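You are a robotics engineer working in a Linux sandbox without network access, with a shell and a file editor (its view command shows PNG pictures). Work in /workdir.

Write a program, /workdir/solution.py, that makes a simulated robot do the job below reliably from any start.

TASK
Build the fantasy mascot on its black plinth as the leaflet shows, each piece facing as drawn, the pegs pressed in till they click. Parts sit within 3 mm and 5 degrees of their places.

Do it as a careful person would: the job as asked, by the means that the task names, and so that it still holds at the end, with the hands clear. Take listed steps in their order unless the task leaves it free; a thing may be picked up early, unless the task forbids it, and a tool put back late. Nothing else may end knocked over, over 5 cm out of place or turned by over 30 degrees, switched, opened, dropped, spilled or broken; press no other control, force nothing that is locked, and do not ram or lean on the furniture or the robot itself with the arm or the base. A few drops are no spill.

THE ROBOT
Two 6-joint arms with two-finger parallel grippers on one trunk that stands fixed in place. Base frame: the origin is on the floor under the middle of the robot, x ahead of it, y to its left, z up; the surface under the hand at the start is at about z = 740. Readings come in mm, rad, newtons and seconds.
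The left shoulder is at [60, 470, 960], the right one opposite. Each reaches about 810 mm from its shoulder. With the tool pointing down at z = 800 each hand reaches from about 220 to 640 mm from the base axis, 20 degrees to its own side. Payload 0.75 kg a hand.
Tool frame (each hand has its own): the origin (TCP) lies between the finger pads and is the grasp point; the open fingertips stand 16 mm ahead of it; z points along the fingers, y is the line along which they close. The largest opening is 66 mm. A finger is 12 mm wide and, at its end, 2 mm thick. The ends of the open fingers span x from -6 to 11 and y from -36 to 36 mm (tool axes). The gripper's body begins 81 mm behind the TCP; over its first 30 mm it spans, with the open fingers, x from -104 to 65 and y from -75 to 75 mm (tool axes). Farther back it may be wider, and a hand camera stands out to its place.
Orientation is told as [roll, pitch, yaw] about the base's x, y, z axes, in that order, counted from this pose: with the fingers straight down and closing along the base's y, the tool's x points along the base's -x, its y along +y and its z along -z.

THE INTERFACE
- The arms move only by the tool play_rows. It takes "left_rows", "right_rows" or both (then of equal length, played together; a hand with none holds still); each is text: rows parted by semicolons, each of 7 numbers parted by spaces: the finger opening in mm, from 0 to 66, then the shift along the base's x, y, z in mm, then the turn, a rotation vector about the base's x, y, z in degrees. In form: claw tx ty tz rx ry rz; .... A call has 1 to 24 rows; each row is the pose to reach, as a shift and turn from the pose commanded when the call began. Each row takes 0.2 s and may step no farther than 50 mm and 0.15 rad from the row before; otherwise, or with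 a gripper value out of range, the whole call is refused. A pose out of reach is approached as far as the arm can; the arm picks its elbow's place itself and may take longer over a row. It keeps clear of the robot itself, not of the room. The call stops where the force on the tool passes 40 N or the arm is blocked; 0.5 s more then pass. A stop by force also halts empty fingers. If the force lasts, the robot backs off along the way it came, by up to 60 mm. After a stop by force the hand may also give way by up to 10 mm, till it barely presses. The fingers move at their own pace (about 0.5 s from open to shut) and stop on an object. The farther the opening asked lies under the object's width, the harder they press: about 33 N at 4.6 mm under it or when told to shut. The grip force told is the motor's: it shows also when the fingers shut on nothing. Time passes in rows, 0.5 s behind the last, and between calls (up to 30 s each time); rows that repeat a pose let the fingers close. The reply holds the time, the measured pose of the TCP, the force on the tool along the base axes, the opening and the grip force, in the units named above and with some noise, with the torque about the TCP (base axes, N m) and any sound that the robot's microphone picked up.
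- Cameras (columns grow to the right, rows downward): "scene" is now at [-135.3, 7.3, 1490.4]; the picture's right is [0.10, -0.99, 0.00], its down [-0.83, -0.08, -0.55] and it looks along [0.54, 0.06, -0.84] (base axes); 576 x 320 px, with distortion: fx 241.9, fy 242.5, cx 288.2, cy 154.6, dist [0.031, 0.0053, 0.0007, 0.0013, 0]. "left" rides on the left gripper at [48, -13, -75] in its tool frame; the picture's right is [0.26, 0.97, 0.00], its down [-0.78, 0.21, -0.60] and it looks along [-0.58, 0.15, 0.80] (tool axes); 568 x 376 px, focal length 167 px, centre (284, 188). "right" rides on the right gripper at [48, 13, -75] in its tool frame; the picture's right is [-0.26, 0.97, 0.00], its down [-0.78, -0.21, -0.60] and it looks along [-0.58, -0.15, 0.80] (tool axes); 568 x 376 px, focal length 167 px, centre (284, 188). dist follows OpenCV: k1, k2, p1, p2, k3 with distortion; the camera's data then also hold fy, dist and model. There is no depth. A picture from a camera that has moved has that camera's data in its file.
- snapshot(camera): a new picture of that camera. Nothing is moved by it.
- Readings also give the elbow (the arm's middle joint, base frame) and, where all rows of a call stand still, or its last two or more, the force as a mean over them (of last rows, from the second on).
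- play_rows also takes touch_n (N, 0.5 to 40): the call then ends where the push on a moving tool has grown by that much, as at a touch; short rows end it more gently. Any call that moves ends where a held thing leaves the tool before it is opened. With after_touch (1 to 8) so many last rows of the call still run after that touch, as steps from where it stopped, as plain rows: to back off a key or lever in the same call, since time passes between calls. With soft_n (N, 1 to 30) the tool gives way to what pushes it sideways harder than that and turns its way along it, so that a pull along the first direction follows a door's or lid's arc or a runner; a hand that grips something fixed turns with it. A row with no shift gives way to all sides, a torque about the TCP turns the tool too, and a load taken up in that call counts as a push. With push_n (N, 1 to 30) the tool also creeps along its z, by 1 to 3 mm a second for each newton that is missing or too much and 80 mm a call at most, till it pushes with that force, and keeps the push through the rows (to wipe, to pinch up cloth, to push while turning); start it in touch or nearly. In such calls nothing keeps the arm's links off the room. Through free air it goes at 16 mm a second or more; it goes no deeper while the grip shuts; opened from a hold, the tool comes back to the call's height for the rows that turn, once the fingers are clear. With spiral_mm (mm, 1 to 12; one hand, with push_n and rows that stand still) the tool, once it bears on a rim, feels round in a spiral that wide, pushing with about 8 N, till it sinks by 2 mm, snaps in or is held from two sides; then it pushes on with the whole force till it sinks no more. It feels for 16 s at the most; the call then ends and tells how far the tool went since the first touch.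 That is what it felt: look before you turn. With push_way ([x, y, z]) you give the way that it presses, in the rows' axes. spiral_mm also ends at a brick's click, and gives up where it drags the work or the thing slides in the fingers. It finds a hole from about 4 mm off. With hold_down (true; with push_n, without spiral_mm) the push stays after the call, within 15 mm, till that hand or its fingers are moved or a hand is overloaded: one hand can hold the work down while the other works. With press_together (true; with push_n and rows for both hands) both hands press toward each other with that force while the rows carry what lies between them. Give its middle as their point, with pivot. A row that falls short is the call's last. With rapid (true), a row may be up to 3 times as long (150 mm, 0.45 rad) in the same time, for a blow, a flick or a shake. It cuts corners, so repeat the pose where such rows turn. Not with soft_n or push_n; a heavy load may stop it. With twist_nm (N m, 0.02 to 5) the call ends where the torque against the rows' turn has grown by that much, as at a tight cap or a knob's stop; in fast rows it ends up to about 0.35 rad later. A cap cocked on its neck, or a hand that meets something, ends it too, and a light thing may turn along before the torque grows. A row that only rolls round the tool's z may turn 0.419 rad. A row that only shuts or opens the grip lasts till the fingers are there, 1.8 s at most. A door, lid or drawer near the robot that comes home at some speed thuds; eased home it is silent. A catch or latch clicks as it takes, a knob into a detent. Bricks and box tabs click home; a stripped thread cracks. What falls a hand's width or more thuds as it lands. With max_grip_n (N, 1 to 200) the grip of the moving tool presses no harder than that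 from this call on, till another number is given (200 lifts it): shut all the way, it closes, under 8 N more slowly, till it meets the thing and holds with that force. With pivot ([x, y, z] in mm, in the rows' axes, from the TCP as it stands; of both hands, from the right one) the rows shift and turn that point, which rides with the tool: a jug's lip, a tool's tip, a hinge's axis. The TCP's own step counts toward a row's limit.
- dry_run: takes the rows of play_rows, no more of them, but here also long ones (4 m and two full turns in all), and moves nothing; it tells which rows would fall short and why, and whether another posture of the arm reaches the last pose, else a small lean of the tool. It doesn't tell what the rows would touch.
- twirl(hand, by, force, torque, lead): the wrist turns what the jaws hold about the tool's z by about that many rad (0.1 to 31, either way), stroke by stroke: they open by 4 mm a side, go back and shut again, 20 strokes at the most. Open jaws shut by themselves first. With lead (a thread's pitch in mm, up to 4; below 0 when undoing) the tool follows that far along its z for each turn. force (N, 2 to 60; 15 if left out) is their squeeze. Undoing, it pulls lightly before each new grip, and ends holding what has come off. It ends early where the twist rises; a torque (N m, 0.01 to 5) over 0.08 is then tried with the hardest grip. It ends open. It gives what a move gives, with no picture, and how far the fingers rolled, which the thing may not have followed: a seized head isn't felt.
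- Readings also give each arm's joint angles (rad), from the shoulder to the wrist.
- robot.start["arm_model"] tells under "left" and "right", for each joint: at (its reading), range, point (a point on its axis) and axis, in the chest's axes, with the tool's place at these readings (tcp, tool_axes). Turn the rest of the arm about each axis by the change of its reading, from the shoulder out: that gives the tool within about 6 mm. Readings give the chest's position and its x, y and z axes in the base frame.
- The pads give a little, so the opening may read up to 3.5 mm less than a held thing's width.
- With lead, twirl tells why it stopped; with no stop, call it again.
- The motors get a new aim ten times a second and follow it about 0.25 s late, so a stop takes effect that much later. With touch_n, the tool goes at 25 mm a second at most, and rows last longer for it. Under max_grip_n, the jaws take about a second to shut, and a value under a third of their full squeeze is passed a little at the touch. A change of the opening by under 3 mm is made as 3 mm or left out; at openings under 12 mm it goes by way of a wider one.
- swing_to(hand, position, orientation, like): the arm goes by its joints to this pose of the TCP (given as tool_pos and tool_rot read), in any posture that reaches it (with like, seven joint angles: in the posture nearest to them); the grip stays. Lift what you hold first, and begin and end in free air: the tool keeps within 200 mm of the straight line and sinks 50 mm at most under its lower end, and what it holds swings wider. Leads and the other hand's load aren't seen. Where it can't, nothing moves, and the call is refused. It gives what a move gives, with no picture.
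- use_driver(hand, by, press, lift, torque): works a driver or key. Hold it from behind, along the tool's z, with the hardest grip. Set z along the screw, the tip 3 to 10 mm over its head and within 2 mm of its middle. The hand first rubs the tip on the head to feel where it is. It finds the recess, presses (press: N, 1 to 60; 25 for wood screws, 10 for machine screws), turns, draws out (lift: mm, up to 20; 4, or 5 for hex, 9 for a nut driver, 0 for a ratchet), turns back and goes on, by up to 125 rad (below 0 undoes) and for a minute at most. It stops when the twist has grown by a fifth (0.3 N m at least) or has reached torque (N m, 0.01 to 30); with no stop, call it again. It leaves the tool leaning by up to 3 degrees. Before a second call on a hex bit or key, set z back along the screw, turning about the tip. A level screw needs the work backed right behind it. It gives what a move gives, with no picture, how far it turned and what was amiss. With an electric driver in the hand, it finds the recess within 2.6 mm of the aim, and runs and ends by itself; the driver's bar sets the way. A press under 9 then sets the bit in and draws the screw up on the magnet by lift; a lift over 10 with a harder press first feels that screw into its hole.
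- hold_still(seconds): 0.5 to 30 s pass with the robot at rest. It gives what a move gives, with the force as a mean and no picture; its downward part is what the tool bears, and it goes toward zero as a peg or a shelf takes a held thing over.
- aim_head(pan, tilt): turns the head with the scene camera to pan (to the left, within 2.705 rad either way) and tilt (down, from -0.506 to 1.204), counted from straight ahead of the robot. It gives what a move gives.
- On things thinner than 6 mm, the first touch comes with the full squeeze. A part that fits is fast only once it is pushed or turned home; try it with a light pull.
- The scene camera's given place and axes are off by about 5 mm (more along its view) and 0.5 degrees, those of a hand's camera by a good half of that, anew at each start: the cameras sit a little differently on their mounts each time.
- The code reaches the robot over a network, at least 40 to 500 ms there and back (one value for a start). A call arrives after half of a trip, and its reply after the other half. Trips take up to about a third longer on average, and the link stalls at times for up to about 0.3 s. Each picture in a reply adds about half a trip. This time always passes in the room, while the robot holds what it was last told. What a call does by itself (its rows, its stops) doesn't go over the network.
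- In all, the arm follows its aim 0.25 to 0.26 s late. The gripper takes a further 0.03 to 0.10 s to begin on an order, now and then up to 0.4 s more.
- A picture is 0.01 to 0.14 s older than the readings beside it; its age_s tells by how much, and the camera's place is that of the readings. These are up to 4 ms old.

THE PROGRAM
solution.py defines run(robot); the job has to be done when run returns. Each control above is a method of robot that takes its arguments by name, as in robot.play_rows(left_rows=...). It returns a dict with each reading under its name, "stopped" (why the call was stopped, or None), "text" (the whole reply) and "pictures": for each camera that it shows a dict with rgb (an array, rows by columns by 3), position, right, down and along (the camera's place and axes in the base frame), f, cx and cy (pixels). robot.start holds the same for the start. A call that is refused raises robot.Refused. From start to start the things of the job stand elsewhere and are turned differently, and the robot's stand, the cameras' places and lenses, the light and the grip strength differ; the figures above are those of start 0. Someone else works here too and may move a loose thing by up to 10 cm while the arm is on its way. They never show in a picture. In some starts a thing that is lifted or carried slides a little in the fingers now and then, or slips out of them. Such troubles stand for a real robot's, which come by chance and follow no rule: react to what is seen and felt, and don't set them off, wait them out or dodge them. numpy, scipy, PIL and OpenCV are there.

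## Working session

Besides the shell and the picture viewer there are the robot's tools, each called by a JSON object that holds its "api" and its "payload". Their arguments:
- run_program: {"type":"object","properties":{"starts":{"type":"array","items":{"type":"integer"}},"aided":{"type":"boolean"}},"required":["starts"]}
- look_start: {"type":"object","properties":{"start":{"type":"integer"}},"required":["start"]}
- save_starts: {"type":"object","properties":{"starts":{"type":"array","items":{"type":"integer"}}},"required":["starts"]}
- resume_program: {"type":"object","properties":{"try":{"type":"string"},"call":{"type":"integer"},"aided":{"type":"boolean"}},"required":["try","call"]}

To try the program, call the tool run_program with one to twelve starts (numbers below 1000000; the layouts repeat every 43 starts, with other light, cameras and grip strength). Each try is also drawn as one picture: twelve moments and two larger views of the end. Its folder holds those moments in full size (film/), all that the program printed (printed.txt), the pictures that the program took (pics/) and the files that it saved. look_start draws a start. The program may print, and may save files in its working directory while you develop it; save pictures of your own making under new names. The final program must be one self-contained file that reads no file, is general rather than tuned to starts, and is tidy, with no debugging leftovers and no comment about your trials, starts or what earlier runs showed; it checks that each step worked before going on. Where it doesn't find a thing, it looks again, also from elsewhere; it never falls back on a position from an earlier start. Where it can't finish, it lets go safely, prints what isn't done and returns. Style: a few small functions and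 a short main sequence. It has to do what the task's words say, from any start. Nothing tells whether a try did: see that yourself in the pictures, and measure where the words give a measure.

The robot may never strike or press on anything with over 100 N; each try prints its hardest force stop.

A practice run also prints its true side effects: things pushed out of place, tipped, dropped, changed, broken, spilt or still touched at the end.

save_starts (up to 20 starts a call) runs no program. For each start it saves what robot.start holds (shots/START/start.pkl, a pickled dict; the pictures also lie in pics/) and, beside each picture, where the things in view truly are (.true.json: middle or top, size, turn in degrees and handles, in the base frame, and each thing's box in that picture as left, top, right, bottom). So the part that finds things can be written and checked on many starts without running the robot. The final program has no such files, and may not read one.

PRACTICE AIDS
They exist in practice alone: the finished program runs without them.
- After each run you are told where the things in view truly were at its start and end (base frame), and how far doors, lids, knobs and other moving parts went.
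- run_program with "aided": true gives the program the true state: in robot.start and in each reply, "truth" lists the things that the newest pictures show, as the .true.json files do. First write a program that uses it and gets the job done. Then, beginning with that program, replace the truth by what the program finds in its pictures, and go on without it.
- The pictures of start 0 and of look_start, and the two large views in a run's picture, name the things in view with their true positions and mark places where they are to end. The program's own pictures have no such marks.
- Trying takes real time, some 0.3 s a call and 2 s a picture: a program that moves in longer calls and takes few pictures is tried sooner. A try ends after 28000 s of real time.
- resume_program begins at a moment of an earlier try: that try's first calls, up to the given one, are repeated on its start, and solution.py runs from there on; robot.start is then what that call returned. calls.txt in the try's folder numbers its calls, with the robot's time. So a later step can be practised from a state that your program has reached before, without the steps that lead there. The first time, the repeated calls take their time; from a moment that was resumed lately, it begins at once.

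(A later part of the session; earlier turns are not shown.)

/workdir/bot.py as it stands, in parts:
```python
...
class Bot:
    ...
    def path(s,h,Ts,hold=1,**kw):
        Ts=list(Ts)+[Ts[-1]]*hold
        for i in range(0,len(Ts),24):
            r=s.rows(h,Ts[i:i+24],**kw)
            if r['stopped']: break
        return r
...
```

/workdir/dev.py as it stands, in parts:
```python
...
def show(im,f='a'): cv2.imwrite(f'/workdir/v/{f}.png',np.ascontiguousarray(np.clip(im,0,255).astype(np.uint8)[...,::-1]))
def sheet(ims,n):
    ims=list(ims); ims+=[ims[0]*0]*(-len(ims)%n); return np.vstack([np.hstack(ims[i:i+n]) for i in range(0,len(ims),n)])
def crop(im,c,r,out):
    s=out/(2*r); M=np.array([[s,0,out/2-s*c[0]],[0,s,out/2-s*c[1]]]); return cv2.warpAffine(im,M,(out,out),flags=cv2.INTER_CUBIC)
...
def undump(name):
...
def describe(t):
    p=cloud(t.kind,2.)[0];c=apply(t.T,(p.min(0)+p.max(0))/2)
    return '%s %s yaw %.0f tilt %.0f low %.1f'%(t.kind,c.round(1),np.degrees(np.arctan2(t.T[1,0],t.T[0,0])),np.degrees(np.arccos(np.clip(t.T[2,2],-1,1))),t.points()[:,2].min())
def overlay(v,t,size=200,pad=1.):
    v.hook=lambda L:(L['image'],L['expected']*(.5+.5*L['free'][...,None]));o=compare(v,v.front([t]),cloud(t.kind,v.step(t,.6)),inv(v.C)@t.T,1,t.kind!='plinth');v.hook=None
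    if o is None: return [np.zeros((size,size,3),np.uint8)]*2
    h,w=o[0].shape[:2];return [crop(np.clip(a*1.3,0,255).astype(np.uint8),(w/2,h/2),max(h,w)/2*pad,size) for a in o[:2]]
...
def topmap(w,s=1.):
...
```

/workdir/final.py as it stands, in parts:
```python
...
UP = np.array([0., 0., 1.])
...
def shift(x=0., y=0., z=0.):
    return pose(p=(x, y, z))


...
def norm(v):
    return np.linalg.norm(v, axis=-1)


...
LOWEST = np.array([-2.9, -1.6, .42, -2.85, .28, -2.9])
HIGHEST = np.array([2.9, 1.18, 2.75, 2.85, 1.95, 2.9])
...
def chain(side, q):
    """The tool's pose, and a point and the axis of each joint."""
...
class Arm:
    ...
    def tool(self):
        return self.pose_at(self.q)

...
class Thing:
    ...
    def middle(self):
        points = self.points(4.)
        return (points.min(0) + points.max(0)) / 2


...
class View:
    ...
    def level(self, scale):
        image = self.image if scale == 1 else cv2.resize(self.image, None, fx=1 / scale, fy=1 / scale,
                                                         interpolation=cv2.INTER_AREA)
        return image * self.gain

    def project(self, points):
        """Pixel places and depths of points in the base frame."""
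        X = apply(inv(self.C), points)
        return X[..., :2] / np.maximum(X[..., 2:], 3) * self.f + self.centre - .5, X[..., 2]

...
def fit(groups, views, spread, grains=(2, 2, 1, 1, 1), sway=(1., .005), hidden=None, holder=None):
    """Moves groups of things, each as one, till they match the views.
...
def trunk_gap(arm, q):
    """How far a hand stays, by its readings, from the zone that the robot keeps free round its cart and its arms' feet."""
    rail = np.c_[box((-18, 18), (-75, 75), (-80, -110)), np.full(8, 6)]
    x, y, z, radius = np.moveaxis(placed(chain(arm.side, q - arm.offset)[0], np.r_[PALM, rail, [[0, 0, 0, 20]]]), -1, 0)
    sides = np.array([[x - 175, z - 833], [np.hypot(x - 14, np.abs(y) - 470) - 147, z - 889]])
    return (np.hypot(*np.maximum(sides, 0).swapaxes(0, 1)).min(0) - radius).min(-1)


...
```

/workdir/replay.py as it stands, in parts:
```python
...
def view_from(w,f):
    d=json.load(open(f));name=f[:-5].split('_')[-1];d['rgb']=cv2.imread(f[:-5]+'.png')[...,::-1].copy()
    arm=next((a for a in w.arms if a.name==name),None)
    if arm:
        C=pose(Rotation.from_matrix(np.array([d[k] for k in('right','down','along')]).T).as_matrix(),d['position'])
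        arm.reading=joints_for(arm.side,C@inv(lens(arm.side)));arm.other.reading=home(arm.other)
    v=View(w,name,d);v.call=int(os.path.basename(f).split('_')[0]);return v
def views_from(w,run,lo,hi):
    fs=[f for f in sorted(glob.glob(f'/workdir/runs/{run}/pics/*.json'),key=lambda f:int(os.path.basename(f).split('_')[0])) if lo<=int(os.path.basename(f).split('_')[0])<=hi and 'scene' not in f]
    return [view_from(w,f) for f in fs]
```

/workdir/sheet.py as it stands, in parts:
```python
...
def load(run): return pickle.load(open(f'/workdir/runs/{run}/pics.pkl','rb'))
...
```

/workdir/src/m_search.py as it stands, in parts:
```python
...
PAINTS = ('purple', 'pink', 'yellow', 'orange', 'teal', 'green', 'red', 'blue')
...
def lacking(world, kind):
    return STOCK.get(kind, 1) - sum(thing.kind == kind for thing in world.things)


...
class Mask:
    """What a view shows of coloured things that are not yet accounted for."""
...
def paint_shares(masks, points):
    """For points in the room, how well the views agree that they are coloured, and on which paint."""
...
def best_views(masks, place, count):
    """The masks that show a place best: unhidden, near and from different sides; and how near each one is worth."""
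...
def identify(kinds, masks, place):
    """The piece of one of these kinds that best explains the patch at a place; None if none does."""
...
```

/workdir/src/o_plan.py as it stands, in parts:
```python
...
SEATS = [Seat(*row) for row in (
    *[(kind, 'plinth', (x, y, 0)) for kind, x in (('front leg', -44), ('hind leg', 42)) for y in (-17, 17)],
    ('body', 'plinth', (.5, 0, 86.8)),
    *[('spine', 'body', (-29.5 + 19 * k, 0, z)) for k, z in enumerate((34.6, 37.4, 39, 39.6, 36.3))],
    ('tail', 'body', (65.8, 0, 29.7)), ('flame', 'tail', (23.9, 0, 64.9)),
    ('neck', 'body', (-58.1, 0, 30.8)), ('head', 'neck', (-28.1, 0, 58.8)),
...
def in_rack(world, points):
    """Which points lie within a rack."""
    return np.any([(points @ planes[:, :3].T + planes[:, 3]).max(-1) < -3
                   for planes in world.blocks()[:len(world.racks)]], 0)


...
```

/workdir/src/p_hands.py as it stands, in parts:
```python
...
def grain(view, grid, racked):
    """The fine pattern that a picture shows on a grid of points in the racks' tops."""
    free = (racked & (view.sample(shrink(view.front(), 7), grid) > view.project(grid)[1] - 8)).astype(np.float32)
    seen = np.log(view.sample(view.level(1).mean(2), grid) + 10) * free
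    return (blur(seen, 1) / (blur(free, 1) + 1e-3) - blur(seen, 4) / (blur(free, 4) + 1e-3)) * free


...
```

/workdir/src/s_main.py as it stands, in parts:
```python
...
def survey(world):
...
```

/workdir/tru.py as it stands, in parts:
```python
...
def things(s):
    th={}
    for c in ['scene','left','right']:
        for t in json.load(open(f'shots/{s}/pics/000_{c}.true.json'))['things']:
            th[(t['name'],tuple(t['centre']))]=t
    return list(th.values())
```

View /workdir/runs/049_start211/film.png

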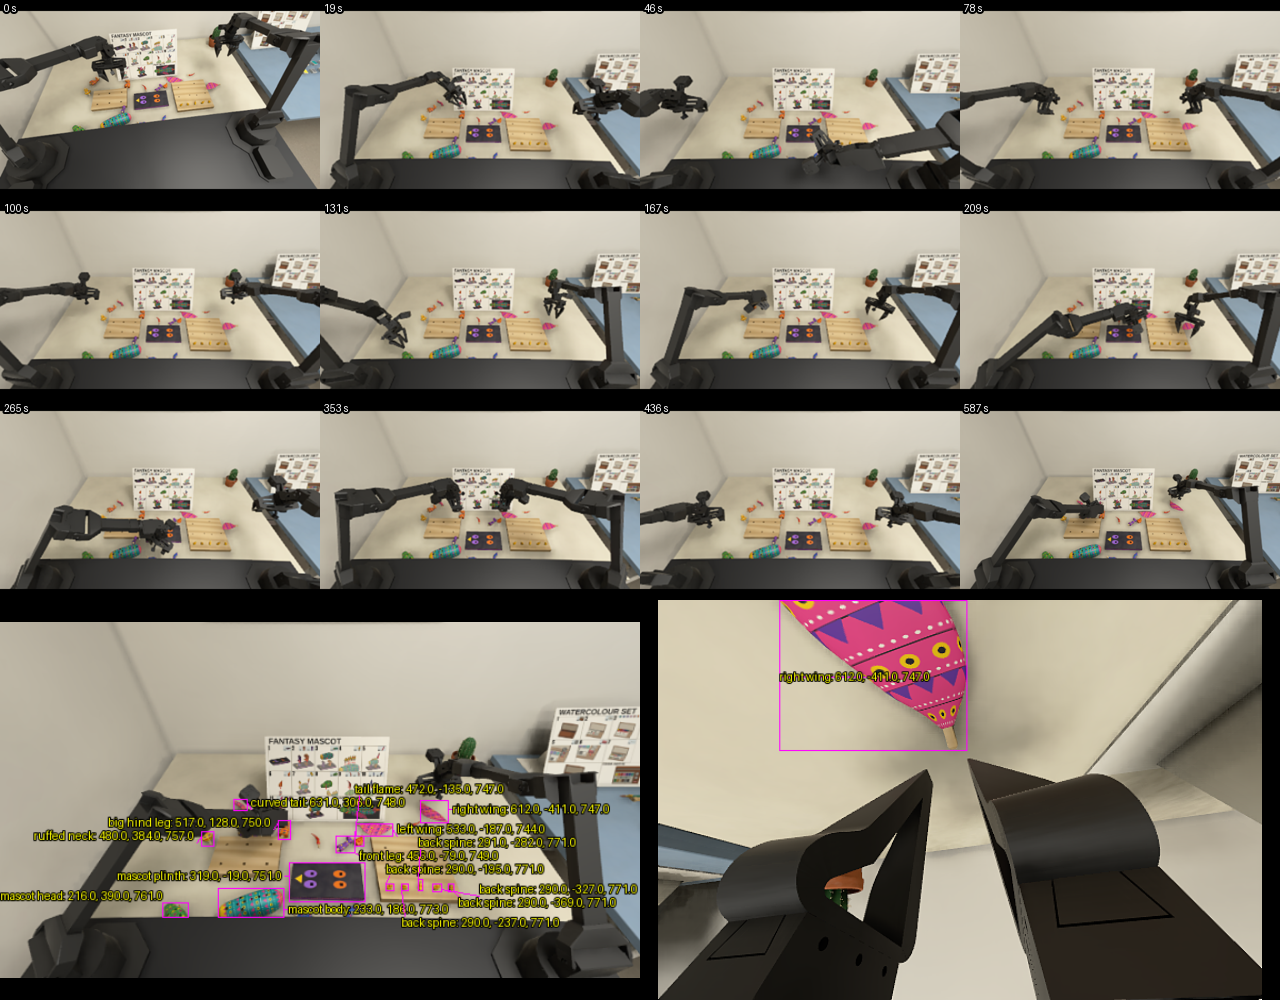

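```bash
cd /workdir && cat > t.py <<'EOF'
from dev import *
w=undump('runs/049_start211/survey.pkl')[0]
print(describe(w.plinth),[k for k in set(s.kind for s in SEATS) if lacking(w,k)])
for t in w.things:
    if 'ear' in t.kind or 'horn' in t.kind or 'flame' in t.kind: print(describe(t))
show(topmap(w,1.))
EOF
python3 t.py; ./lg 049_start211 120 450 "purple|blue|red|near|plinth|stock" 40 150 | head -50; sed -n 175,254p src/m_search.py
```

```text
plinth [363.9  -3.6 762. ] yaw -90 tilt 0 low 762.0 ['left horn']
flame [ 470.7 -137.5  745.7] yaw 39 tilt 93 low 738.3
left ear [218.8  46.7 747.5] yaw -96 tilt 100 low 741.2
right ear [222.5 -82.4 747. ] yaw -25 tilt 101 low 740.8
right horn [471.3  16.5 747.3] yaw -82 tilt 80 low 741.7
[180 24] purple 121.7 [160. 220. 237. 285.]
[194 25] purple 112.1 [137. 178. 238. 244.]
[244 32] TEXT 166 play_rows ["right hand out of reach, approached as far as the arm can: row 1 (row 1: the arm would meet the robot's body; short by 4
[244 32] CUT ["right hand out of reach, approached as far as the arm can: row 1 (row 1: the arm would meet the robot's body; short by 4.0 mm and 0.105
[248 32] TEXT 170 play_rows ["stopped in row 1 (right hand): the arm was blocked (hand on the robot's body); the commanded pose is now the measured on
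[248 32] CUT ["stopped in row 1 (right hand): the arm was blocked (hand on the robot's body); the commanded pose is now the measured one"]
[265 33] blue 29.2 [138. 141. 145. 301.]
[273 35] blue 24.1 [134. 142. 147. 256.]
[279 36] red 8.1 [129. 138. 185. 253.]
def best_views(masks, place, count):
    """The masks that show a place best: unhidden, near and from different sides; and how near each one is worth."""
    around = place + box((-20, 0, 20), (-20, 0, 20), (4, 14))
    rays = place - np.array([mask.view.C[:3, 3] for mask in masks])
    worth = np.array([mask.shows(around)[0].mean() ** 2 for mask in masks]) / norm(rays)
    chosen = {}
    while len(chosen) < count and worth.max() > 4e-4:
        chosen[masks[worth.argmax()]] = 1 / worth.max()
        worth = worth * np.minimum(norm(unit(rays) - unit(rays[worth.argmax()])) * 2.5, 1)
    return chosen


def stands_out(thing, masks):
    """Whether a piece rests on something and covers patches that nothing else accounts for."""
    points = apply(thing.T, sketch(thing.kind)[0] * .85 + middle_of(thing.kind))
    shares = [np.mean(np.logical_and(*mask.shows(points))) for mask in masks]
    thing.shares = np.round(shares, 2)  # DEV
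    return TABLE - 6 < thing.points(4.)[:, 2].min() < DECK + 5 and max(shares) > .6


def twin(thing):
    """The mirrored kind of piece, lying as nearly as it can like this one."""
    side, name = thing.kind.split()
    flat = np.linalg.svd(sketch(thing.kind)[0], full_matrices=False)[2][2]
    mirror = pose(np.eye(3) - 2 * np.outer(flat, flat), 2 * flat * (flat @ middle_of(thing.kind)))
    return Thing(('left ' if side == 'right' else 'right ') + name, thing.T @ mirror @ np.diag([1, -1, 1, 1]))


def identify(kinds, masks, place):
    """The piece of one of these kinds that best explains the patch at a place; None if none does."""
    views, fronts, maps = zip(*[(mask.view, mask.front, mask.maps()) for mask in masks])
    things = [Thing(kind, T) for kind in kinds for level in (True, False)
              for T in guesses(kind, masks, maps, place, level)]
    grain = 1 + length_of(kinds[0]) / 80
    for grains, kept in (([1.2] * 3, 3), ([1.2, 1, .8], 1), ([1.2, 1.2, 1, 1, .8, .8], 1)):
        misfits = np.array([fit([[thing]], views, [(10, .3)], grain * np.array(grains), (1.8, .006), fronts).misfit[0]
                            + (not stands_out(thing, masks)) for thing in things])
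        say('   ', place.round(), [(things[i].kind, round(float(misfits[i]), 2)) for i in np.argsort(misfits)[:3]]) if kept == 1 else 0  # DEV
        things = [things[i] for i in np.argsort(misfits)[:kept] if misfits[i] < min(.85, misfits.min() + .25)]
        if len(things) == 1 and len(kinds) == 2 and len(grains) == 3:
            things.append(twin(things[0]))
    return things[0] if things and misfits.min() < .4 else None


def look_closely(world, masks, place, size, count=3):
    """Takes pictures of a place till there are enough near ones, and returns the best masks of it."""
    near = 125 + 2.5 * size
    for _ in range(count):
        good = [mask for mask, worth in best_views(masks, place, count).items() if worth < 1.25 * near]
        if len(good) < count and world.robot:
            sights = [unit(place - mask.view.C[:3, 3]) for mask in good]
            view = look_at(world, world.arms, place, (near - 25, near), sights)
            masks += [Mask(view)] if view else []
    return list(best_views(masks, place, 4))


def take_stock(world, views):
    """Finds the pieces that the world lacks, the large ones first."""
    masks = [Mask(view) for view in views]
    world.clutter = find_clutter(world, masks)
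    for paint, size, kinds in 2 * SORTS:
        tried = [np.zeros(3)]
        while any(lacking(world, kind) for kind in kinds) and len(tried) < 4 + STOCK.get(kinds[0], len(kinds)):
            solid, shares = paint_shares(masks, world.clutter)
            world.clutter, shares = world.clutter[solid > .5], shares[solid > .5, PAINTS.index(paint)]
            place, strength = densest(world.clutter, shares * (cdist(world.clutter, tried).min(1) > 1.5 * size), size)
            if strength < 2:
                break
            tried.append(place)
            chosen = look_closely(world, masks, place, size)
            say(paint, round(strength, 1), np.round(list(best_views(masks, place, 4).values())))  # DEV
            thing = chosen and identify([kind for kind in kinds if lacking(world, kind)], chosen, place)
            if thing:
                world.things.append(thing)
                world.widen(thing.middle[None])
                world.clutter = world.clutter[cKDTree(thing.points()).query(world.clutter)[0] > 6]
                for mask in masks:
                    mask.account_for(thing)
    if len(world.things) > len(SEATS):
        world.clutter = world.clutter[:0]
```

View /workdir/v/a.png

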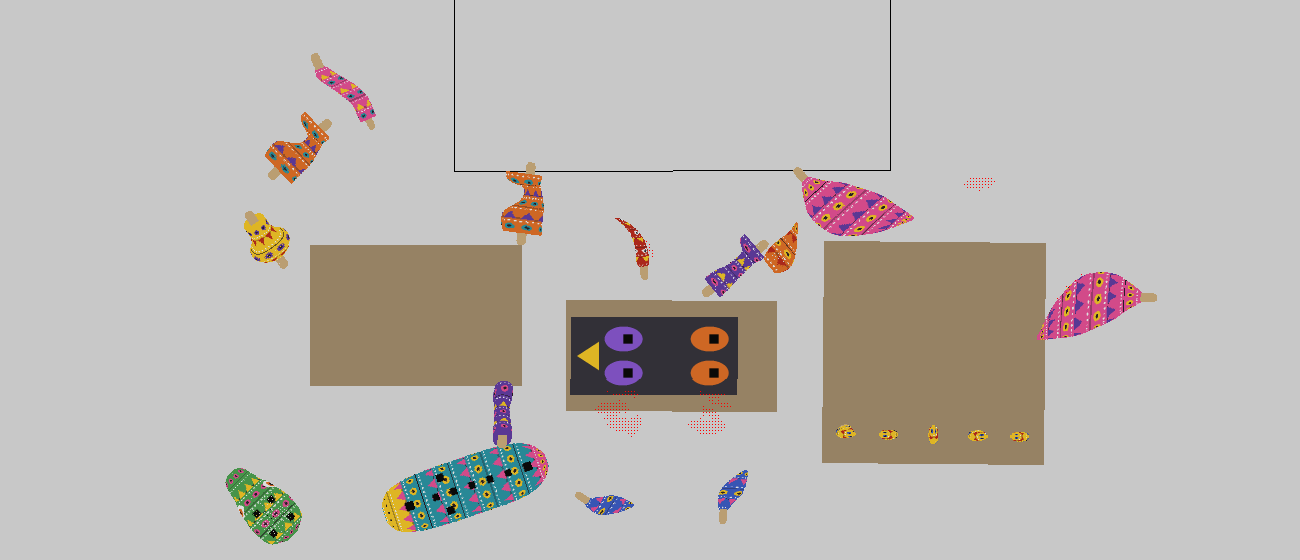

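```bash
cd /workdir && ./lg 049_start211 262 452 . 44 150 | cut -c1-130; cat replay.py | head -30; grep -n "def paint_shares" -A16 src/m_search.py; grep -n "def densest" -A12 src/m_search.py; grep -n "^SORTS" -A6 src/m_search.py
```

```text
[265 33] blue 29.2 [138. 141. 145. 301.]
[265 34] [216. 40. 749.] [('left ear', 0.11), ('left ear', 0.12), ('left ear', 0.13)]
[265 34] [216. 40. 749.] [('left ear', 0.1), ('right ear', 0.21)]
[273 35] blue 24.1 [134. 142. 147. 256.]
[273 35] [231. -83. 748.] [('right ear', 0.26), ('right ear', 0.26), ('right ear', 0.29)]
[273 35] [231. -83. 748.] [('right ear', 0.13)]
[279 36] red 8.1 [129. 138. 185. 253.]
[279 37] [471. 8. 748.] [('right horn', 0.17), ('right horn', 0.18), ('left horn', 0.34)]
[279 37] [471. 8. 748.] [('right horn', 0.18), ('left horn', 0.56)]
[279 37] yellow 11.7 [128. 133. 137. 226.]
[279 37] [288. -197. 772.] [('spine', 0.61), ('spine', 0.82), ('spine', 0.82)]
[279 37] [288. -197. 772.] [('spine', 1.57)]
[279 37] yellow 9.4 [131. 145. 158. 186.]
[279 38] [285. -330. 772.] [('spine', 0.47), ('spine', 0.47), ('spine', 0.59)]
[279 38] [285. -330. 772.] [('spine', 0.38)]
[320 41] yellow 15.1 [126. 135. 136. 276.]
[320 41] [285. -199. 770.] [('spine', 0.52), ('spine', 0.58), ('spine', 0.66)]
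[320 42] [285. -199. 770.] [('spine', 0.42)]
[330 43] yellow 9.8 [161. 276. 326. 552.]
[330 43] [318. 60. 767.] [('spine', 0.91)]
[330 43] [318. 60. 767.] []
[336 44] yellow 2.5 [167. 262. 591. 643.]
[336 45] [311. 36. 789.] [('spine', 0.73), ('spine', 0.81), ('spine', 0.83)]
[336 45] [311. 36. 789.] [('spine', 1.77)]
[336 45] yellow 13.2 [126. 135. 136. 275.]
[336 45] [286. -198. 770.] [('spine', 0.49), ('spine', 0.57), ('spine', 0.58)]
[336 45] [286. -198. 770.] [('spine', 0.41)]
[342 46] yellow 11.1 [162. 256. 276. 477.]
[342 47] [318. 61. 766.] []
[342 47] [318. 61. 766.] []
[381 49] yellow 13.7 [144. 144. 147. 275.]
[381 50] [285. -198. 769.] [('spine', 0.8), ('spine', 0.85), ('spine', 0.94)]
[381 50] [285. -198. 769.] [('spine', 0.7)]
[389 51] yellow 6.4 [174. 295. 402. 979.]
[389 51] [321. 62. 766.] [('spine', 0.9), ('spine', 1.01), ('spine', 1.05)]
[389 51] [321. 62. 766.] []
[395 52] yellow 3.0 [336. 399. 923. 1044.]
[395 52] [341. 36. 786.] [('spine', 0.67), ('spine', 1.94)]
[395 52] [341. 36. 786.] [('spine', 1.78)]
[395 52] yellow 13.2 [144. 144. 147. 275.]
[395 53] [285. -198. 769.] [('spine', 0.84), ('spine', 0.86), ('spine', 0.94)]
[395 53] [285. -198. 769.] [('spine', 0.85)]
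[402 54] yellow 6.8 [174. 296. 353. 647.]
[402 55] [321. 62. 766.] [('spine', 0.85), ('spine', 1.01)]
from cases import *
import json
def view_from(w,f):
    d=json.load(open(f));name=f[:-5].split('_')[-1];d['rgb']=cv2.imread(f[:-5]+'.png')[...,::-1].copy()
    arm=next((a for a in w.arms if a.name==name),None)
    if arm:
        C=pose(Rotation.from_matrix(np.array([d[k] for k in('right','down','along')]).T).as_matrix(),d['position'])
        arm.reading=joints_for(arm.side,C@inv(lens(arm.side)));arm.other.reading=home(arm.other)
    v=View(w,name,d);v.call=int(os.path.basename(f).split('_')[0]);return v
def views_from(w,run,lo,hi):
    fs=[f for f in sorted(glob.glob(f'/workdir/runs/{run}/pics/*.json'),key=lambda f:int(os.path.basename(f).split('_')[0])) if lo<=int(os.path.basename(f).split('_')[0])<=hi and 'scene' not in f]
    return [view_from(w,f) for f in fs]
63:def paint_shares(masks, points):
64-    """For points in the room, how well the views agree that they are coloured, and on which paint."""
65-    hits = np.zeros((len(points), len(PAINTS) + 2), np.float32)
66-    for mask in masks:
67-        rays = mask.view.C[:3, 3] - points
68-        i = np.flatnonzero(norm(rays) < np.minimum(420, 2 * rays[:, 2]))
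69-        seen, paint = mask.shows(points[i])
70-        hits[i[seen], paint[seen]] += 1
71-    looks = hits.sum(1) + .3
72-    return (looks > 2) * (1 - (hits[:, 0] + .3) / looks), hits[:, 2:] / looks[:, None]
73-
74-
75-def find_clutter(world, masks):
76-    """Points that are coloured in nearly all views and that have support."""
77-    points, grid = [], table_grid(3., TABLE)
78-    heights = np.min([(grid @ planes[:, :3].T + planes[:, 3]).max(-1) for planes in world.blocks()], 0)
79-    support, decks = heights > 5, heights < 5
90:def densest(points, shares, size):
91-    """The middle of the strongest patch of about a size among weighted points, and its strength."""
92-    if not shares.any():
93-        return None, 0
94-    picks = points[RANDOM.choice(len(points), 150, p=shares / shares.sum())]
95-    for _ in range(3):
96-        pull = np.exp(-cdist(picks, points[shares > 0], 'sqeuclidean') / (2 * size ** 2)) * shares[shares > 0]
97-        picks = pull @ points[shares > 0] / (pull.sum(1, keepdims=True) + 1e-9)
98-    return picks[pull.sum(1).argmax()], pull.sum(1).max()
99-
100-
101-@lru_cache
102-def sketch(kind):
6:SORTS = (('teal', 30, ['body']), ('green', 18, ['head']), ('pink', 18, ['left wing', 'right wing']),
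7-         ('yellow', 14, ['neck']), ('orange', 14, ['hind leg']), ('pink', 14, ['tail']), ('purple', 14, ['front leg']),
8-         ('orange', 10, ['flame']), ('yellow', 8, ['spine']), ('blue', 10, ['left ear', 'right ear']),
9-         ('red', 10, ['left horn', 'right horn']))
10-
11-
12-def lacking(world, kind):
```

```bash
cd /workdir && cat > t.py <<'EOF'
from replay import *
w=undump('runs/049_start211/survey.pkl')[0]
V=views_from(w,'049_start211',0,330);print(len(V))
M=[Mask(v) for v in V]
ims=[]
for p in (np.array([537,-330,746.]),np.array([287,-197,772.])):
    B=best_views(M,p,6)
    print([(m.view.call,m.view.name if hasattr(m.view,'name') else 0,round(x)) for m,x in B.items()])
    for m in B:
        uv,z=m.view.project(p[None]);ims.append(crop(m.view.level(1)*1.2,uv[0],45*m.view.f/z[0],200))
    while len(ims)%6: ims.append(ims[0]*0)
show(sheet(ims,6))
c=w.clutter[norm(w.clutter[:,:2]-[537,-330])<40];print(len(c),c.min(0),c.max(0))
s,sh=paint_shares(M,c);print(PAINTS,s.mean(),sh.sum(0))
EOF
python3 t.py; sed -n 12,62p src/m_search.py; sed -n 79,89p src/m_search.py
```

```text
151
[(106, 0, 190), (115, 0, 214), (146, 0, 258), (231, 0, 267), (173, 0, 274), (161, 0, 368)]
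[(270, 0, 157), (267, 0, 168), (272, 0, 169), (186, 0, 174), (182, 0, 329), (184, 0, 359)]
47 [ 530. -344.  745.] [ 542. -314.  752.]
('purple', 'pink', 'yellow', 'orange', 'teal', 'green', 'red', 'blue') 0.66664803 [ 0.    18.749  1.03   6.851  0.     0.     0.109  0.   ]
def lacking(world, kind):
    return STOCK.get(kind, 1) - sum(thing.kind == kind for thing in world.things)


def tint(colours):
    """Colours without their brightness."""
    colours = np.asarray(colours, np.float32)
    return colours / (colours.sum(-1, keepdims=True) + 20)


class Mask:
    """What a view shows of coloured things that are not yet accounted for."""

    def __init__(self, view):
        world = view.world
        self.view, self.front = view, view.front(world.things)
        self.open = self.front.copy()
        for thing in world.things[1:]:
            self.account_for(thing)
        painted = [box((-98, -70), (-17, 17), [0]), box((-70, -27), (-32, 32), [0]), box((16, 59), (-32, 32), [0])]
        eye = apply(inv(world.plinth.T), view.C[:3, 3])
        painted += [box([np.sign(eye[0]) * 105], (-57, 57), (2, -24))] * int(abs(eye[0]) > 105)
        painted += [box((-107, 107), [np.sign(eye[1]) * 55], (2, -24))] * int(abs(eye[1]) > 55)
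        face = apply(world.leaflet, leaflet_face())
        for corners in [apply(world.plinth.T, area) for area in painted] + [face[view.project(face)[1] > 10]]:
            view.fill(self.open, corners, 0)
        mask, self.paint = view.paint()
        self.paint[mask > 0] = norm(tint(view.level(1)[mask > 0])[:, None] - tint([COLOUR[p] for p in PAINTS])).argmin(1) + 2

    def account_for(self, thing):
        depth = np.full_like(self.front, 1e4)
        self.view.cover(depth, thing)
        self.open[depth < 1e4] = 0
        np.minimum(self.front, depth, out=self.front)

    def shows(self, points):
        """Which points lie in the open, and the paint that shows there: 0 for none, 1 for a dull one."""
        uv, depth = self.view.project(points)
        h, w = self.open.shape
        u, v = np.moveaxis(np.clip(uv.round(), 0, [w - 1, h - 1]).astype(int), -1, 0)
        return (depth > 30) & (u % (w - 1) > 0) & (v % (h - 1) > 0) & (self.open[v, u] > depth - 3), self.paint[v, u]

    def maps(self):
        """The distance from the patches with its slope, and their tints."""
        patches, mask = np.minimum(self.paint, 1), (self.paint > 1).astype(np.float32)
        outside, inside = (cv2.distanceTransform(m, cv2.DIST_L2, 3) for m in (1 - patches, patches))
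        gap = blur(outside - inside + patches - .5, .8)
        tints = tint(blur(self.view.level(1) * mask[..., None], 2) / (blur(mask, 2)[..., None] + .01))
        return np.dstack([gap, *np.gradient(gap)[::-1]]).astype(np.float32), tints


    support, decks = heights > 5, heights < 5
    for z in range(745, 860, 7):
        grid[..., 2] = z
        tested = support | decks if DECK < z < DECK + 15 else support & (~decks | (z > DECK))
        solid = np.zeros(grid.shape[:2], np.uint8)
        solid[tested] = paint_shares(masks, grid[tested])[0] > .6
        points.append(grid[solid > 0])
        support = support if z < 750 else grow(solid, 7) > 0
    return np.vstack(points)
```

View /workdir/v/a.png

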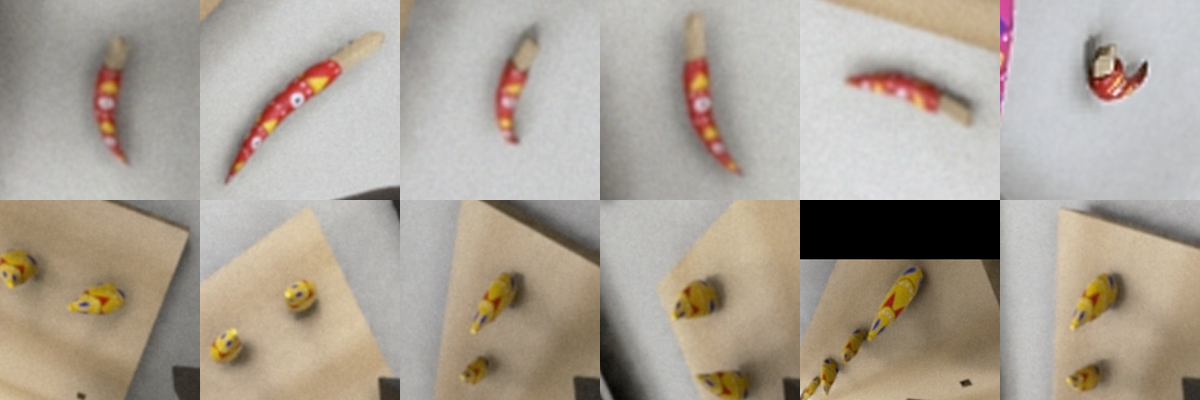

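```bash
cd /workdir && sed -n 101,174p src/m_search.py; cat > t.py <<'EOF'
from replay import *
w=undump('runs/049_start211/survey.pkl')[0]
sp=[t for t in w.things if t.kind=='spine']
for t in sp: print(describe(t))
t0=min(sp,key=lambda t:abs(t.middle[1]+197));w.things.remove(t0)
V=views_from(w,'049_start211',0,85)
M=[Mask(v) for v in V];p=np.array([289,-197,772.])
B=list(best_views(M,p,4));print([m.view.call for m in B])
ref=min(sp,key=lambda t:abs(t.middle[1]+371))
t=Thing('spine',shift(*(p-ref.middle)*[1,1,0])@ref.T)
r=fit([[t]],[m.view for m in B],[(10,.3)],(1.5,1.5,1.5,1.2,1.2,1,1),(1.8,.006),[m.front for m in B]);print(r.misfit,r.pixels,describe(t))
ims=[]
for m in B: ims+=overlay(m.view,t,150)
show(sheet(ims,8))
for k in range(3):
    x=identify(['spine'],B,p);print(x and describe(x))
EOF
python3 t.py; tail -6 say.txt
```

```text
@lru_cache
def sketch(kind):
    """A few rings of points round a piece's middle, their normals and their mean tints."""
    part = part_of(kind)
    grid = skin(part, np.linspace(0, 1, 28)[:, None], np.linspace(0, part['repeats'], 25)[None] - part['repeats'] / 48)
    points, normals = (a.reshape(27, 24, 3)[[0, 3, 6, 9, 13, 17, 20, 23, 26], ::2].reshape(-1, 3) for a in facets(grid))
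    fine, _, colours = cloud(kind, 1.5)
    near = cKDTree(fine).query(points, 40)[1]
    coloured = vivid(colours[None])[0][near][..., None]
    tints = tint((colours[near] * coloured).sum(1) / (coloured.sum(1) + .01))
    return (points - middle_of(kind)).astype(np.float32), unit(normals).astype(np.float32), tints


@lru_cache
def hull_of(kind):
    points = cloud(kind, 4.)[0] - middle_of(kind)
    return points[ConvexHull(points).vertices]


@lru_cache
def rest_attitudes(kind):
    """Orientations in which a piece can lie or stand."""
    faces = ConvexHull(hull_of(kind)).equations
    ups = [UP]
    for down in faces[np.argsort(-faces[:, 3]), :3]:
        if len(ups) < 6 and max(np.array(ups) @ -down) < .8:
            ups.append(-down)
    lying = [Rotation.align_vectors([UP], [up])[0].as_matrix() for up in ups]
    return (spin(2, np.arange(16) * np.pi / 8)[:, None] @ np.array(lying)).reshape(-1, 3, 3)


def trace(kind, masks, maps, R, p, level):
    """How badly poses of a piece's middle match the coloured patches, and steps toward a better match."""
    points, normals, tints = sketch(kind)
    arms, normals = (a @ np.swapaxes(R, 1, 2).astype(np.float32) for a in (points, normals))
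    costs, rows = 0, []
    for mask, (gaps, colours) in zip(masks, maps):
        C = mask.view.C.astype(np.float32)
        rays = arms + (p - C[:3, 3])[:, None].astype(np.float32)
        X = rays @ C[:3, :3]
        facing = ((rays * normals).sum(2) < 0).reshape(-1, 9, 12)
        rim = (facing & ~(np.roll(facing, 1, 2) & np.roll(facing, -1, 2))).reshape(X.shape[:2])
        depth = np.maximum(X[..., 2:], 5)
        uv = (X[..., :2] / depth * mask.view.f + mask.view.centre - .5).astype(np.float32)
        gap, front, colour = (cv2.remap(a, uv, None, cv2.INTER_LINEAR) for a in (gaps, mask.open, colours))
        seen, slope, gap = front > X[..., 2] - 3, gap[..., 1:], gap[..., 0] * depth[..., 0] / mask.view.f
        gap = np.where(gap > 0, gap, np.minimum(gap + .7, 0) * rim)
        off = np.minimum(((colour - tints) ** 2).sum(2) * 120, 6) * facing.reshape(gap.shape)
        costs += np.where(seen, np.clip(gap, -4, 7) ** 2 + off, 6).mean(1) / len(masks)
        slope = np.dstack([slope, -(slope * X[..., :2] / depth).sum(2)]) @ C[:3, :3].T
        trust = seen * (rim | (gap > 0)) / np.sqrt(1 + (gap / np.where(gap > 0, 6, 3)) ** 2)
        rows.append(np.dstack([slope, np.cross(arms, slope), gap]) * trust[..., None])
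    rows = np.concatenate(rows, 1).astype(np.float32)
    H = np.swapaxes(rows, 1, 2) @ rows
    damping = weight(.5, 1 / length_of(kind)) + np.diag([0, 0, 0, 1e9, 1e9, 0]) * level
    return costs, -np.linalg.solve(H[:, :6, :6] + damping, H[:, :6, 6:])[..., 0]


def guesses(kind, masks, maps, place, level):
    """Poses of a piece near a place that match the patches; with level, only poses of rest."""
    R = rest_attitudes(kind) if level else np.r_[rest_attitudes(kind), Rotation.random(70, RANDOM).as_matrix()]
    p = place + RANDOM.normal(size=(len(R), 3)) * length_of(kind) * .04
    for breadth in (100, 100, 50, 30, 20, 12, 4) if level else (170, 170, 100, 70, 50, 40, 30, 25, 20, 8):
        lowest = p[:, 2] + (R[:, 2] @ hull_of(kind).T).min(1)
        p[:, 2] += np.clip(lowest, TABLE - 2, DECK + 2) - lowest
        costs, steps = trace(kind, masks, maps, R, p, level)
        order, best = np.argsort(costs), []
        while len(order) and len(best) < breadth:
            best.append(order[0])
            order = order[(R[order] * R[order[0]]).sum((1, 2)) < 1 + 2 * np.cos(.35)]
        R, p = turn(1.3 * steps[best, 3:]) @ R[best], p[best] + 1.3 * steps[best, :3]
    return pose(R, p - R @ middle_of(kind))[costs[best] < min(1.5 * costs.min() + 1.5, 8)]


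spine [ 285.2 -283.5  769. ] yaw 1 tilt 1 low 747.1
spine [ 285.3 -238.2  769.7] yaw 90 tilt 1 low 747.8
spine [ 283.3 -369.5  768.3] yaw 90 tilt 1 low 746.4
spine [ 284.3 -327.7  769. ] yaw -85 tilt 4 low 747.1
spine [ 288.2 -195.4  771.6] yaw -73 tilt 12 low 750.0
[77, 60, 40, 37]
[0.788] [747.] spine [ 288.6 -195.9  767. ] yaw 93 tilt 10 low 745.2
spine [ 288.3 -197.1  769.5] yaw -88 tilt 1 low 747.5
spine [ 288.3 -197.1  769.5] yaw -88 tilt 1 low 747.6
spine [ 288.3 -197.1  769.5] yaw -88 tilt 1 low 747.6
[0 3]     [ 289. -197.  772.] [('spine', 0.39), ('spine', 0.52), ('spine', 0.89)]
[0 3]     [ 289. -197.  772.] [('spine', 0.23)]
[0 4]     [ 289. -197.  772.] [('spine', 0.33), ('spine', 0.51), ('spine', 0.78)]
[0 4]     [ 289. -197.  772.] [('spine', 0.22)]
[0 4]     [ 289. -197.  772.] [('spine', 0.33), ('spine', 0.33), ('spine', 0.51)]
[0 4]     [ 289. -197.  772.] [('spine', 0.22)]
```

View /workdir/v/a.png

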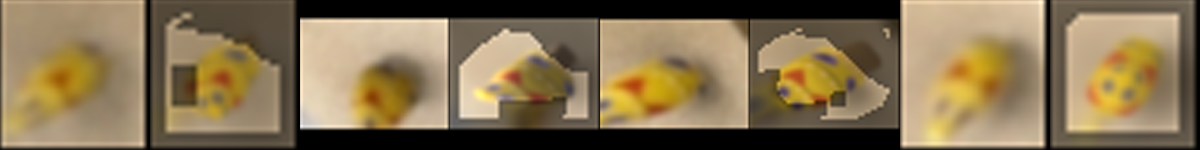

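```bash
cd /workdir && sed -n 176,186p runs/049_start211/calls.txt; ls runs/049_start211/pics/*.json | sort -t/ -k4 -n | sed -n 76,84p | xargs -n1 basename | tr '\n' ' '; cat > t.py <<'EOF'
from replay import *
w=undump('runs/049_start211/survey.pkl')[0];a=w.arms[1]
for n in range(76,84):
    for v in views_from(w,'049_start211',n,n):
        if v.arm is a:
            print(n,a.tool[:3,3].round(),'z',a.tool[:3,2].round(2),'x',a.tool[:3,0].round(2),'q',a.reading.round(2),'gap',trunk_gap(a,a.q).round(1),'elbow/wrist',chain(a.side,a.reading)[1][[2,3]].round().ravel())
print(a.offset)
EOF
python3 t.py; grep -h "CUT" runs/04[3-9]*/say.txt | grep -v "^\[2[45]" | cut -c1-170 | head -12; ls runs/049_start211/film | head -20 | tr '\n' ' '
```

```text
176 253.1 s play_rows
177 254.2 s play_rows
178 255.0 s swing_to
179 255.8 s swing_to
180 259.5 s play_rows
181 262.8 s play_rows
182 262.9 s snapshot
183 265.3 s play_rows
184 265.4 s snapshot
185 268.9 s play_rows
186 269.0 s snapshot
167_right.json 170_right.json 173_right.json 175_right.json 178_right.json 180_right.json 182_right.json 184_right.json 186_right.json 77 [ 291. -148.  907.] z [ 0.13 -0.   -0.99] x [-0.99 -0.   -0.13] q [ 1.03  0.2   1.86 -0.16  0.99  1.14] gap 117.2 elbow/wrist [ 120. -370. 1243.  257. -142. 1104.]
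81 [ 292. -420.  910.] z [ 0.13 -0.   -0.99] x [-0.99 -0.   -0.13] q [ 0.26 -0.35  2.45 -0.06  0.86  0.33] gap 110.1 elbow/wrist [  16. -482. 1262.  265. -415. 1109.]
[-0.016 -0.01   0.006  0.007  0.037 -0.059]
[1081 275] CUT ['stopped in row 9 (right hand): the held thing left the tool; the commanded pose is now the measured one']
[953 128] CUT ["left hand out of reach, approached as far as the arm can: row 24 (row 24: the arm would meet the robot's body; short by 6.0 mm and 0.175 rad)"]
[985 133] CUT ["left hand out of reach, approached as far as the arm can: row 1 (row 1: the arm would meet the robot's body; short by 5.0 mm and 0.122 rad)"]
[1182 167] CUT ['stopped in row 19 (right hand): the held thing left the tool; the commanded pose is now the measured one']
[1920 292] CUT ['stopped in row 9 (right hand): the held thing left the tool; the commanded pose is now the measured one']
[4173 478] CUT ['stopped in row 4 (right hand): the held thing left the tool; the commanded pose is now the measured one']
[5122 719] CUT ['stopped in row 9 (right hand): the held thing left the tool; the commanded pose is now the measured one']
[606 139] CUT ['stopped in row 5 (right hand): the held thing left the tool; the commanded pose is now the measured one']
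[713 216] CUT ['right hand out of reach, approached as far as the arm can: row 7 (row 7: joint 2 at its end (1 is at the shoulder); short by 4.0 mm and 0.035 rad)']
[1070 346] CUT ['stopped in row 1 (left hand): the held thing left the tool; the commanded pose is now the measured one']
[1333 366] CUT ['stopped in row 2 (left hand): the held thing left the tool; the commanded pose is now the measured one']
[1549 417] CUT ['stopped in row 1 (left hand): the held thing left the tool; the commanded pose is now the measured one']
00_0s.png 01_19s.png 02_46s.png 03_78s.png 04_100s.png 05_131s.png 06_167s.png 07_209s.png 08_265s.png 09_353s.png 10_436s.png 11_587s.png 
```

```bash
cd /workdir && cat > t.py <<'EOF'
from replay import *
w=undump('runs/049_start211/survey.pkl')[0];a=w.arms[1]
fs=sorted(glob.glob('runs/049_start211/pics/*.json'),key=lambda f:int(os.path.basename(f).split('_')[0]))
print(json.load(open(fs[50])).keys())
L=[l.split() for l in open('runs/049_start211/calls.txt')];snaps=[int(l[0]) for l in L if l[-1]=='snapshot']
print(len(fs),len(snaps),[os.path.basename(f) for f in fs[:5]])
for c,f in zip(snaps,fs[len(fs)-len(snaps):]):
    if 150<c<190:
        v=view_from(w,f);a=v.arm
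        print(c,os.path.basename(f),a.tool[:3,3].round(),'z',a.tool[:3,2].round(2),'x',a.tool[:3,0].round(2),'q',a.reading.round(2),'gap',trunk_gap(a,a.q).round(1))
print(LOWEST,HIGHEST)
EOF
python3 t.py
```

```text
dict_keys(['position', 'right', 'down', 'along', 'f', 'cx', 'cy', 'age_s'])
204 201 ['000_left.json', '000_scene.json', '000_right.json', '006_scene.json', '009_left.json']
151 180_right.json [ 319. -249.  835.] z [-0.36 -0.33 -0.87] x [-0.52  0.85 -0.1 ] q [ 0.73  0.51  1.71 -0.03  1.38  1.83] gap 127.5
153 182_right.json [ 308. -220.  834.] z [ 0.06 -0.68 -0.73] x [-0.85  0.35 -0.4 ] q [ 1.04  0.62  1.64 -0.43  1.49  1.79] gap 71.9
155 184_right.json [ 320. -224.  829.] z [-0.41 -0.14 -0.9 ] x [-0.45  0.89  0.07] q [0.7  0.52 1.7  0.14 1.31 1.76] gap 128.6
157 186_right.json [ 295. -253.  820.] z [-0.44  0.43 -0.79] x [0.36 0.89 0.29] q [0.4  0.38 2.11 0.69 1.02 1.83] gap 104.9
159 189_right.json [222. -23. 800.] z [-0.31  0.46 -0.83] x [0.19 0.89 0.42] q [1.03 0.57 1.8  0.86 0.67 2.09] gap 27.6
182 213_left.json [259.  52. 805.] z [-0.23 -0.45 -0.86] x [-0.81  0.58 -0.09] q [ 0.93  0.52  1.85  0.79  0.69 -0.38] gap 57.0
184 216_left.json [242.  15. 816.] z [ 0.06  0.08 -0.99] x [-0.77  0.64  0.01] q [ 1.23  0.69  1.37 -0.11  1.15  0.53] gap 45.8
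186 218_left.json [240. -91. 823.] z [ 0.21 -0.24 -0.95] x [-0.53  0.78 -0.32] q [ 1.31  0.79  1.18 -0.19  0.89  0.4 ] gap 39.4
188 220_left.json [258. -56. 806.] z [-0.13  0.04 -0.99] x [-0.66 -0.75  0.06] q [1.18 1.02 0.76 0.1  1.46 1.96] gap 61.6
[-2.9  -1.6   0.42 -2.85  0.28 -2.9 ] [2.9  1.18 2.75 2.85 1.95 2.9 ]
```

```bash
cd /workdir && grep -h DRAW runs/04[3-9]*/say.txt | awk '{printf "%.2f/%.2f/%s ", $4,$5,$6}'; echo; cat > t.py <<'EOF'
from dev import *
ims=[]
for f in ['049_start181/draw_229','049_start181/draw_252','049_start177/draw_182']:
    w,b,a,grid=undump('runs/'+f+'.pkl');racked=in_rack(w,grid-5*UP)
    ims.append(np.hstack([cv2.resize(b.image,(426,282)),cv2.resize(a.image,(426,282))]+[cv2.resize(np.dstack([128+1500*grain(v,grid,racked)]*3),(282,282)) for v in (b,a)]))
show(np.vstack(ims))
EOF
python3 t.py; grep -n "def find_plinth" -A28 src/i_find.py
```

```text
0.44/0.18/-1.2 0.04/0.15/1.0 0.41/0.19/0.8 0.74/0.03/-1.1 0.64/0.17/-2.5 0.68/0.35/-0.0 0.50/0.22/0.5 0.97/0.03/0.2 0.58/0.10/-1.6 0.26/0.19/0.4 0.27/0.19/1.7 0.32/0.26/-1.8 0.19/0.30/-1.0 0.59/0.45/0.2 0.97/0.92/0.1 0.97/0.77/0.6 0.84/0.13/-2.7 0.49/0.19/-0.2 0.31/0.23/-0.5 0.74/0.08/-1.3 0.13/0.07/0.5 0.98/0.93/-1.3 0.32/0.14/0.1 0.78/0.05/-0.0 0.37/0.19/-1.1 0.96/0.80/0.3 0.54/0.07/-0.3 0.16/0.05/1.6 0.25/0.46/-0.9 0.02/0.24/1.8 0.27/0.21/-0.7 0.19/0.29/-0.4 
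57:def find_plinth(views, near=None):
58-    points, _, colours = cloud('plinth', 9.)
59-    within = ([*REACH[0], -np.pi], [*REACH[1], np.pi], 40000) if near is None else bounds(near, 60, .2)
60-    return find_flat(views, points, colours, DECK, *within)
61-
62-
63-def leaflet_face():
64-    up, left = np.mgrid[290:0:-20, 200:-201:-20].reshape(2, -1)
65-    return np.c_[up * np.sin(LEAN), left, up * np.cos(LEAN)]
66-
67-
68-def find_leaflet(views, near=None):
69-    """The pose of the leaflet's lower edge, with x leading away from its face."""
70-    values = 25. * np.array([list(row) for row in LEAFLET], int).reshape(-1, 1)
71-    within = ([400, -500, -.5], [1000, 500, .5], 20000) if near is None else bounds(near, 30, .06)
72-    return find_flat(views, leaflet_face(), values, TABLE + 2, *within)
73-
74-
75-def leaflet_corners(T):
76-    profile = np.array([[-6, 0, -5], [200, 0, -5], [305 * np.sin(LEAN) - 6, 0, 272], [200, 0, 272]])
77-    return apply(T, np.r_[profile + [0, 218, 0], profile - [0, 218, 0]])
78-
79-
80-def table_grid(step, z):
81-    x, y = np.mgrid[REACH[0, 0]:REACH[1, 0]:step, REACH[0, 1]:REACH[1, 1]:step]
82-    return np.dstack([x, y, np.full_like(x, z)])
83-
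84-
85-def vivid(image):
```

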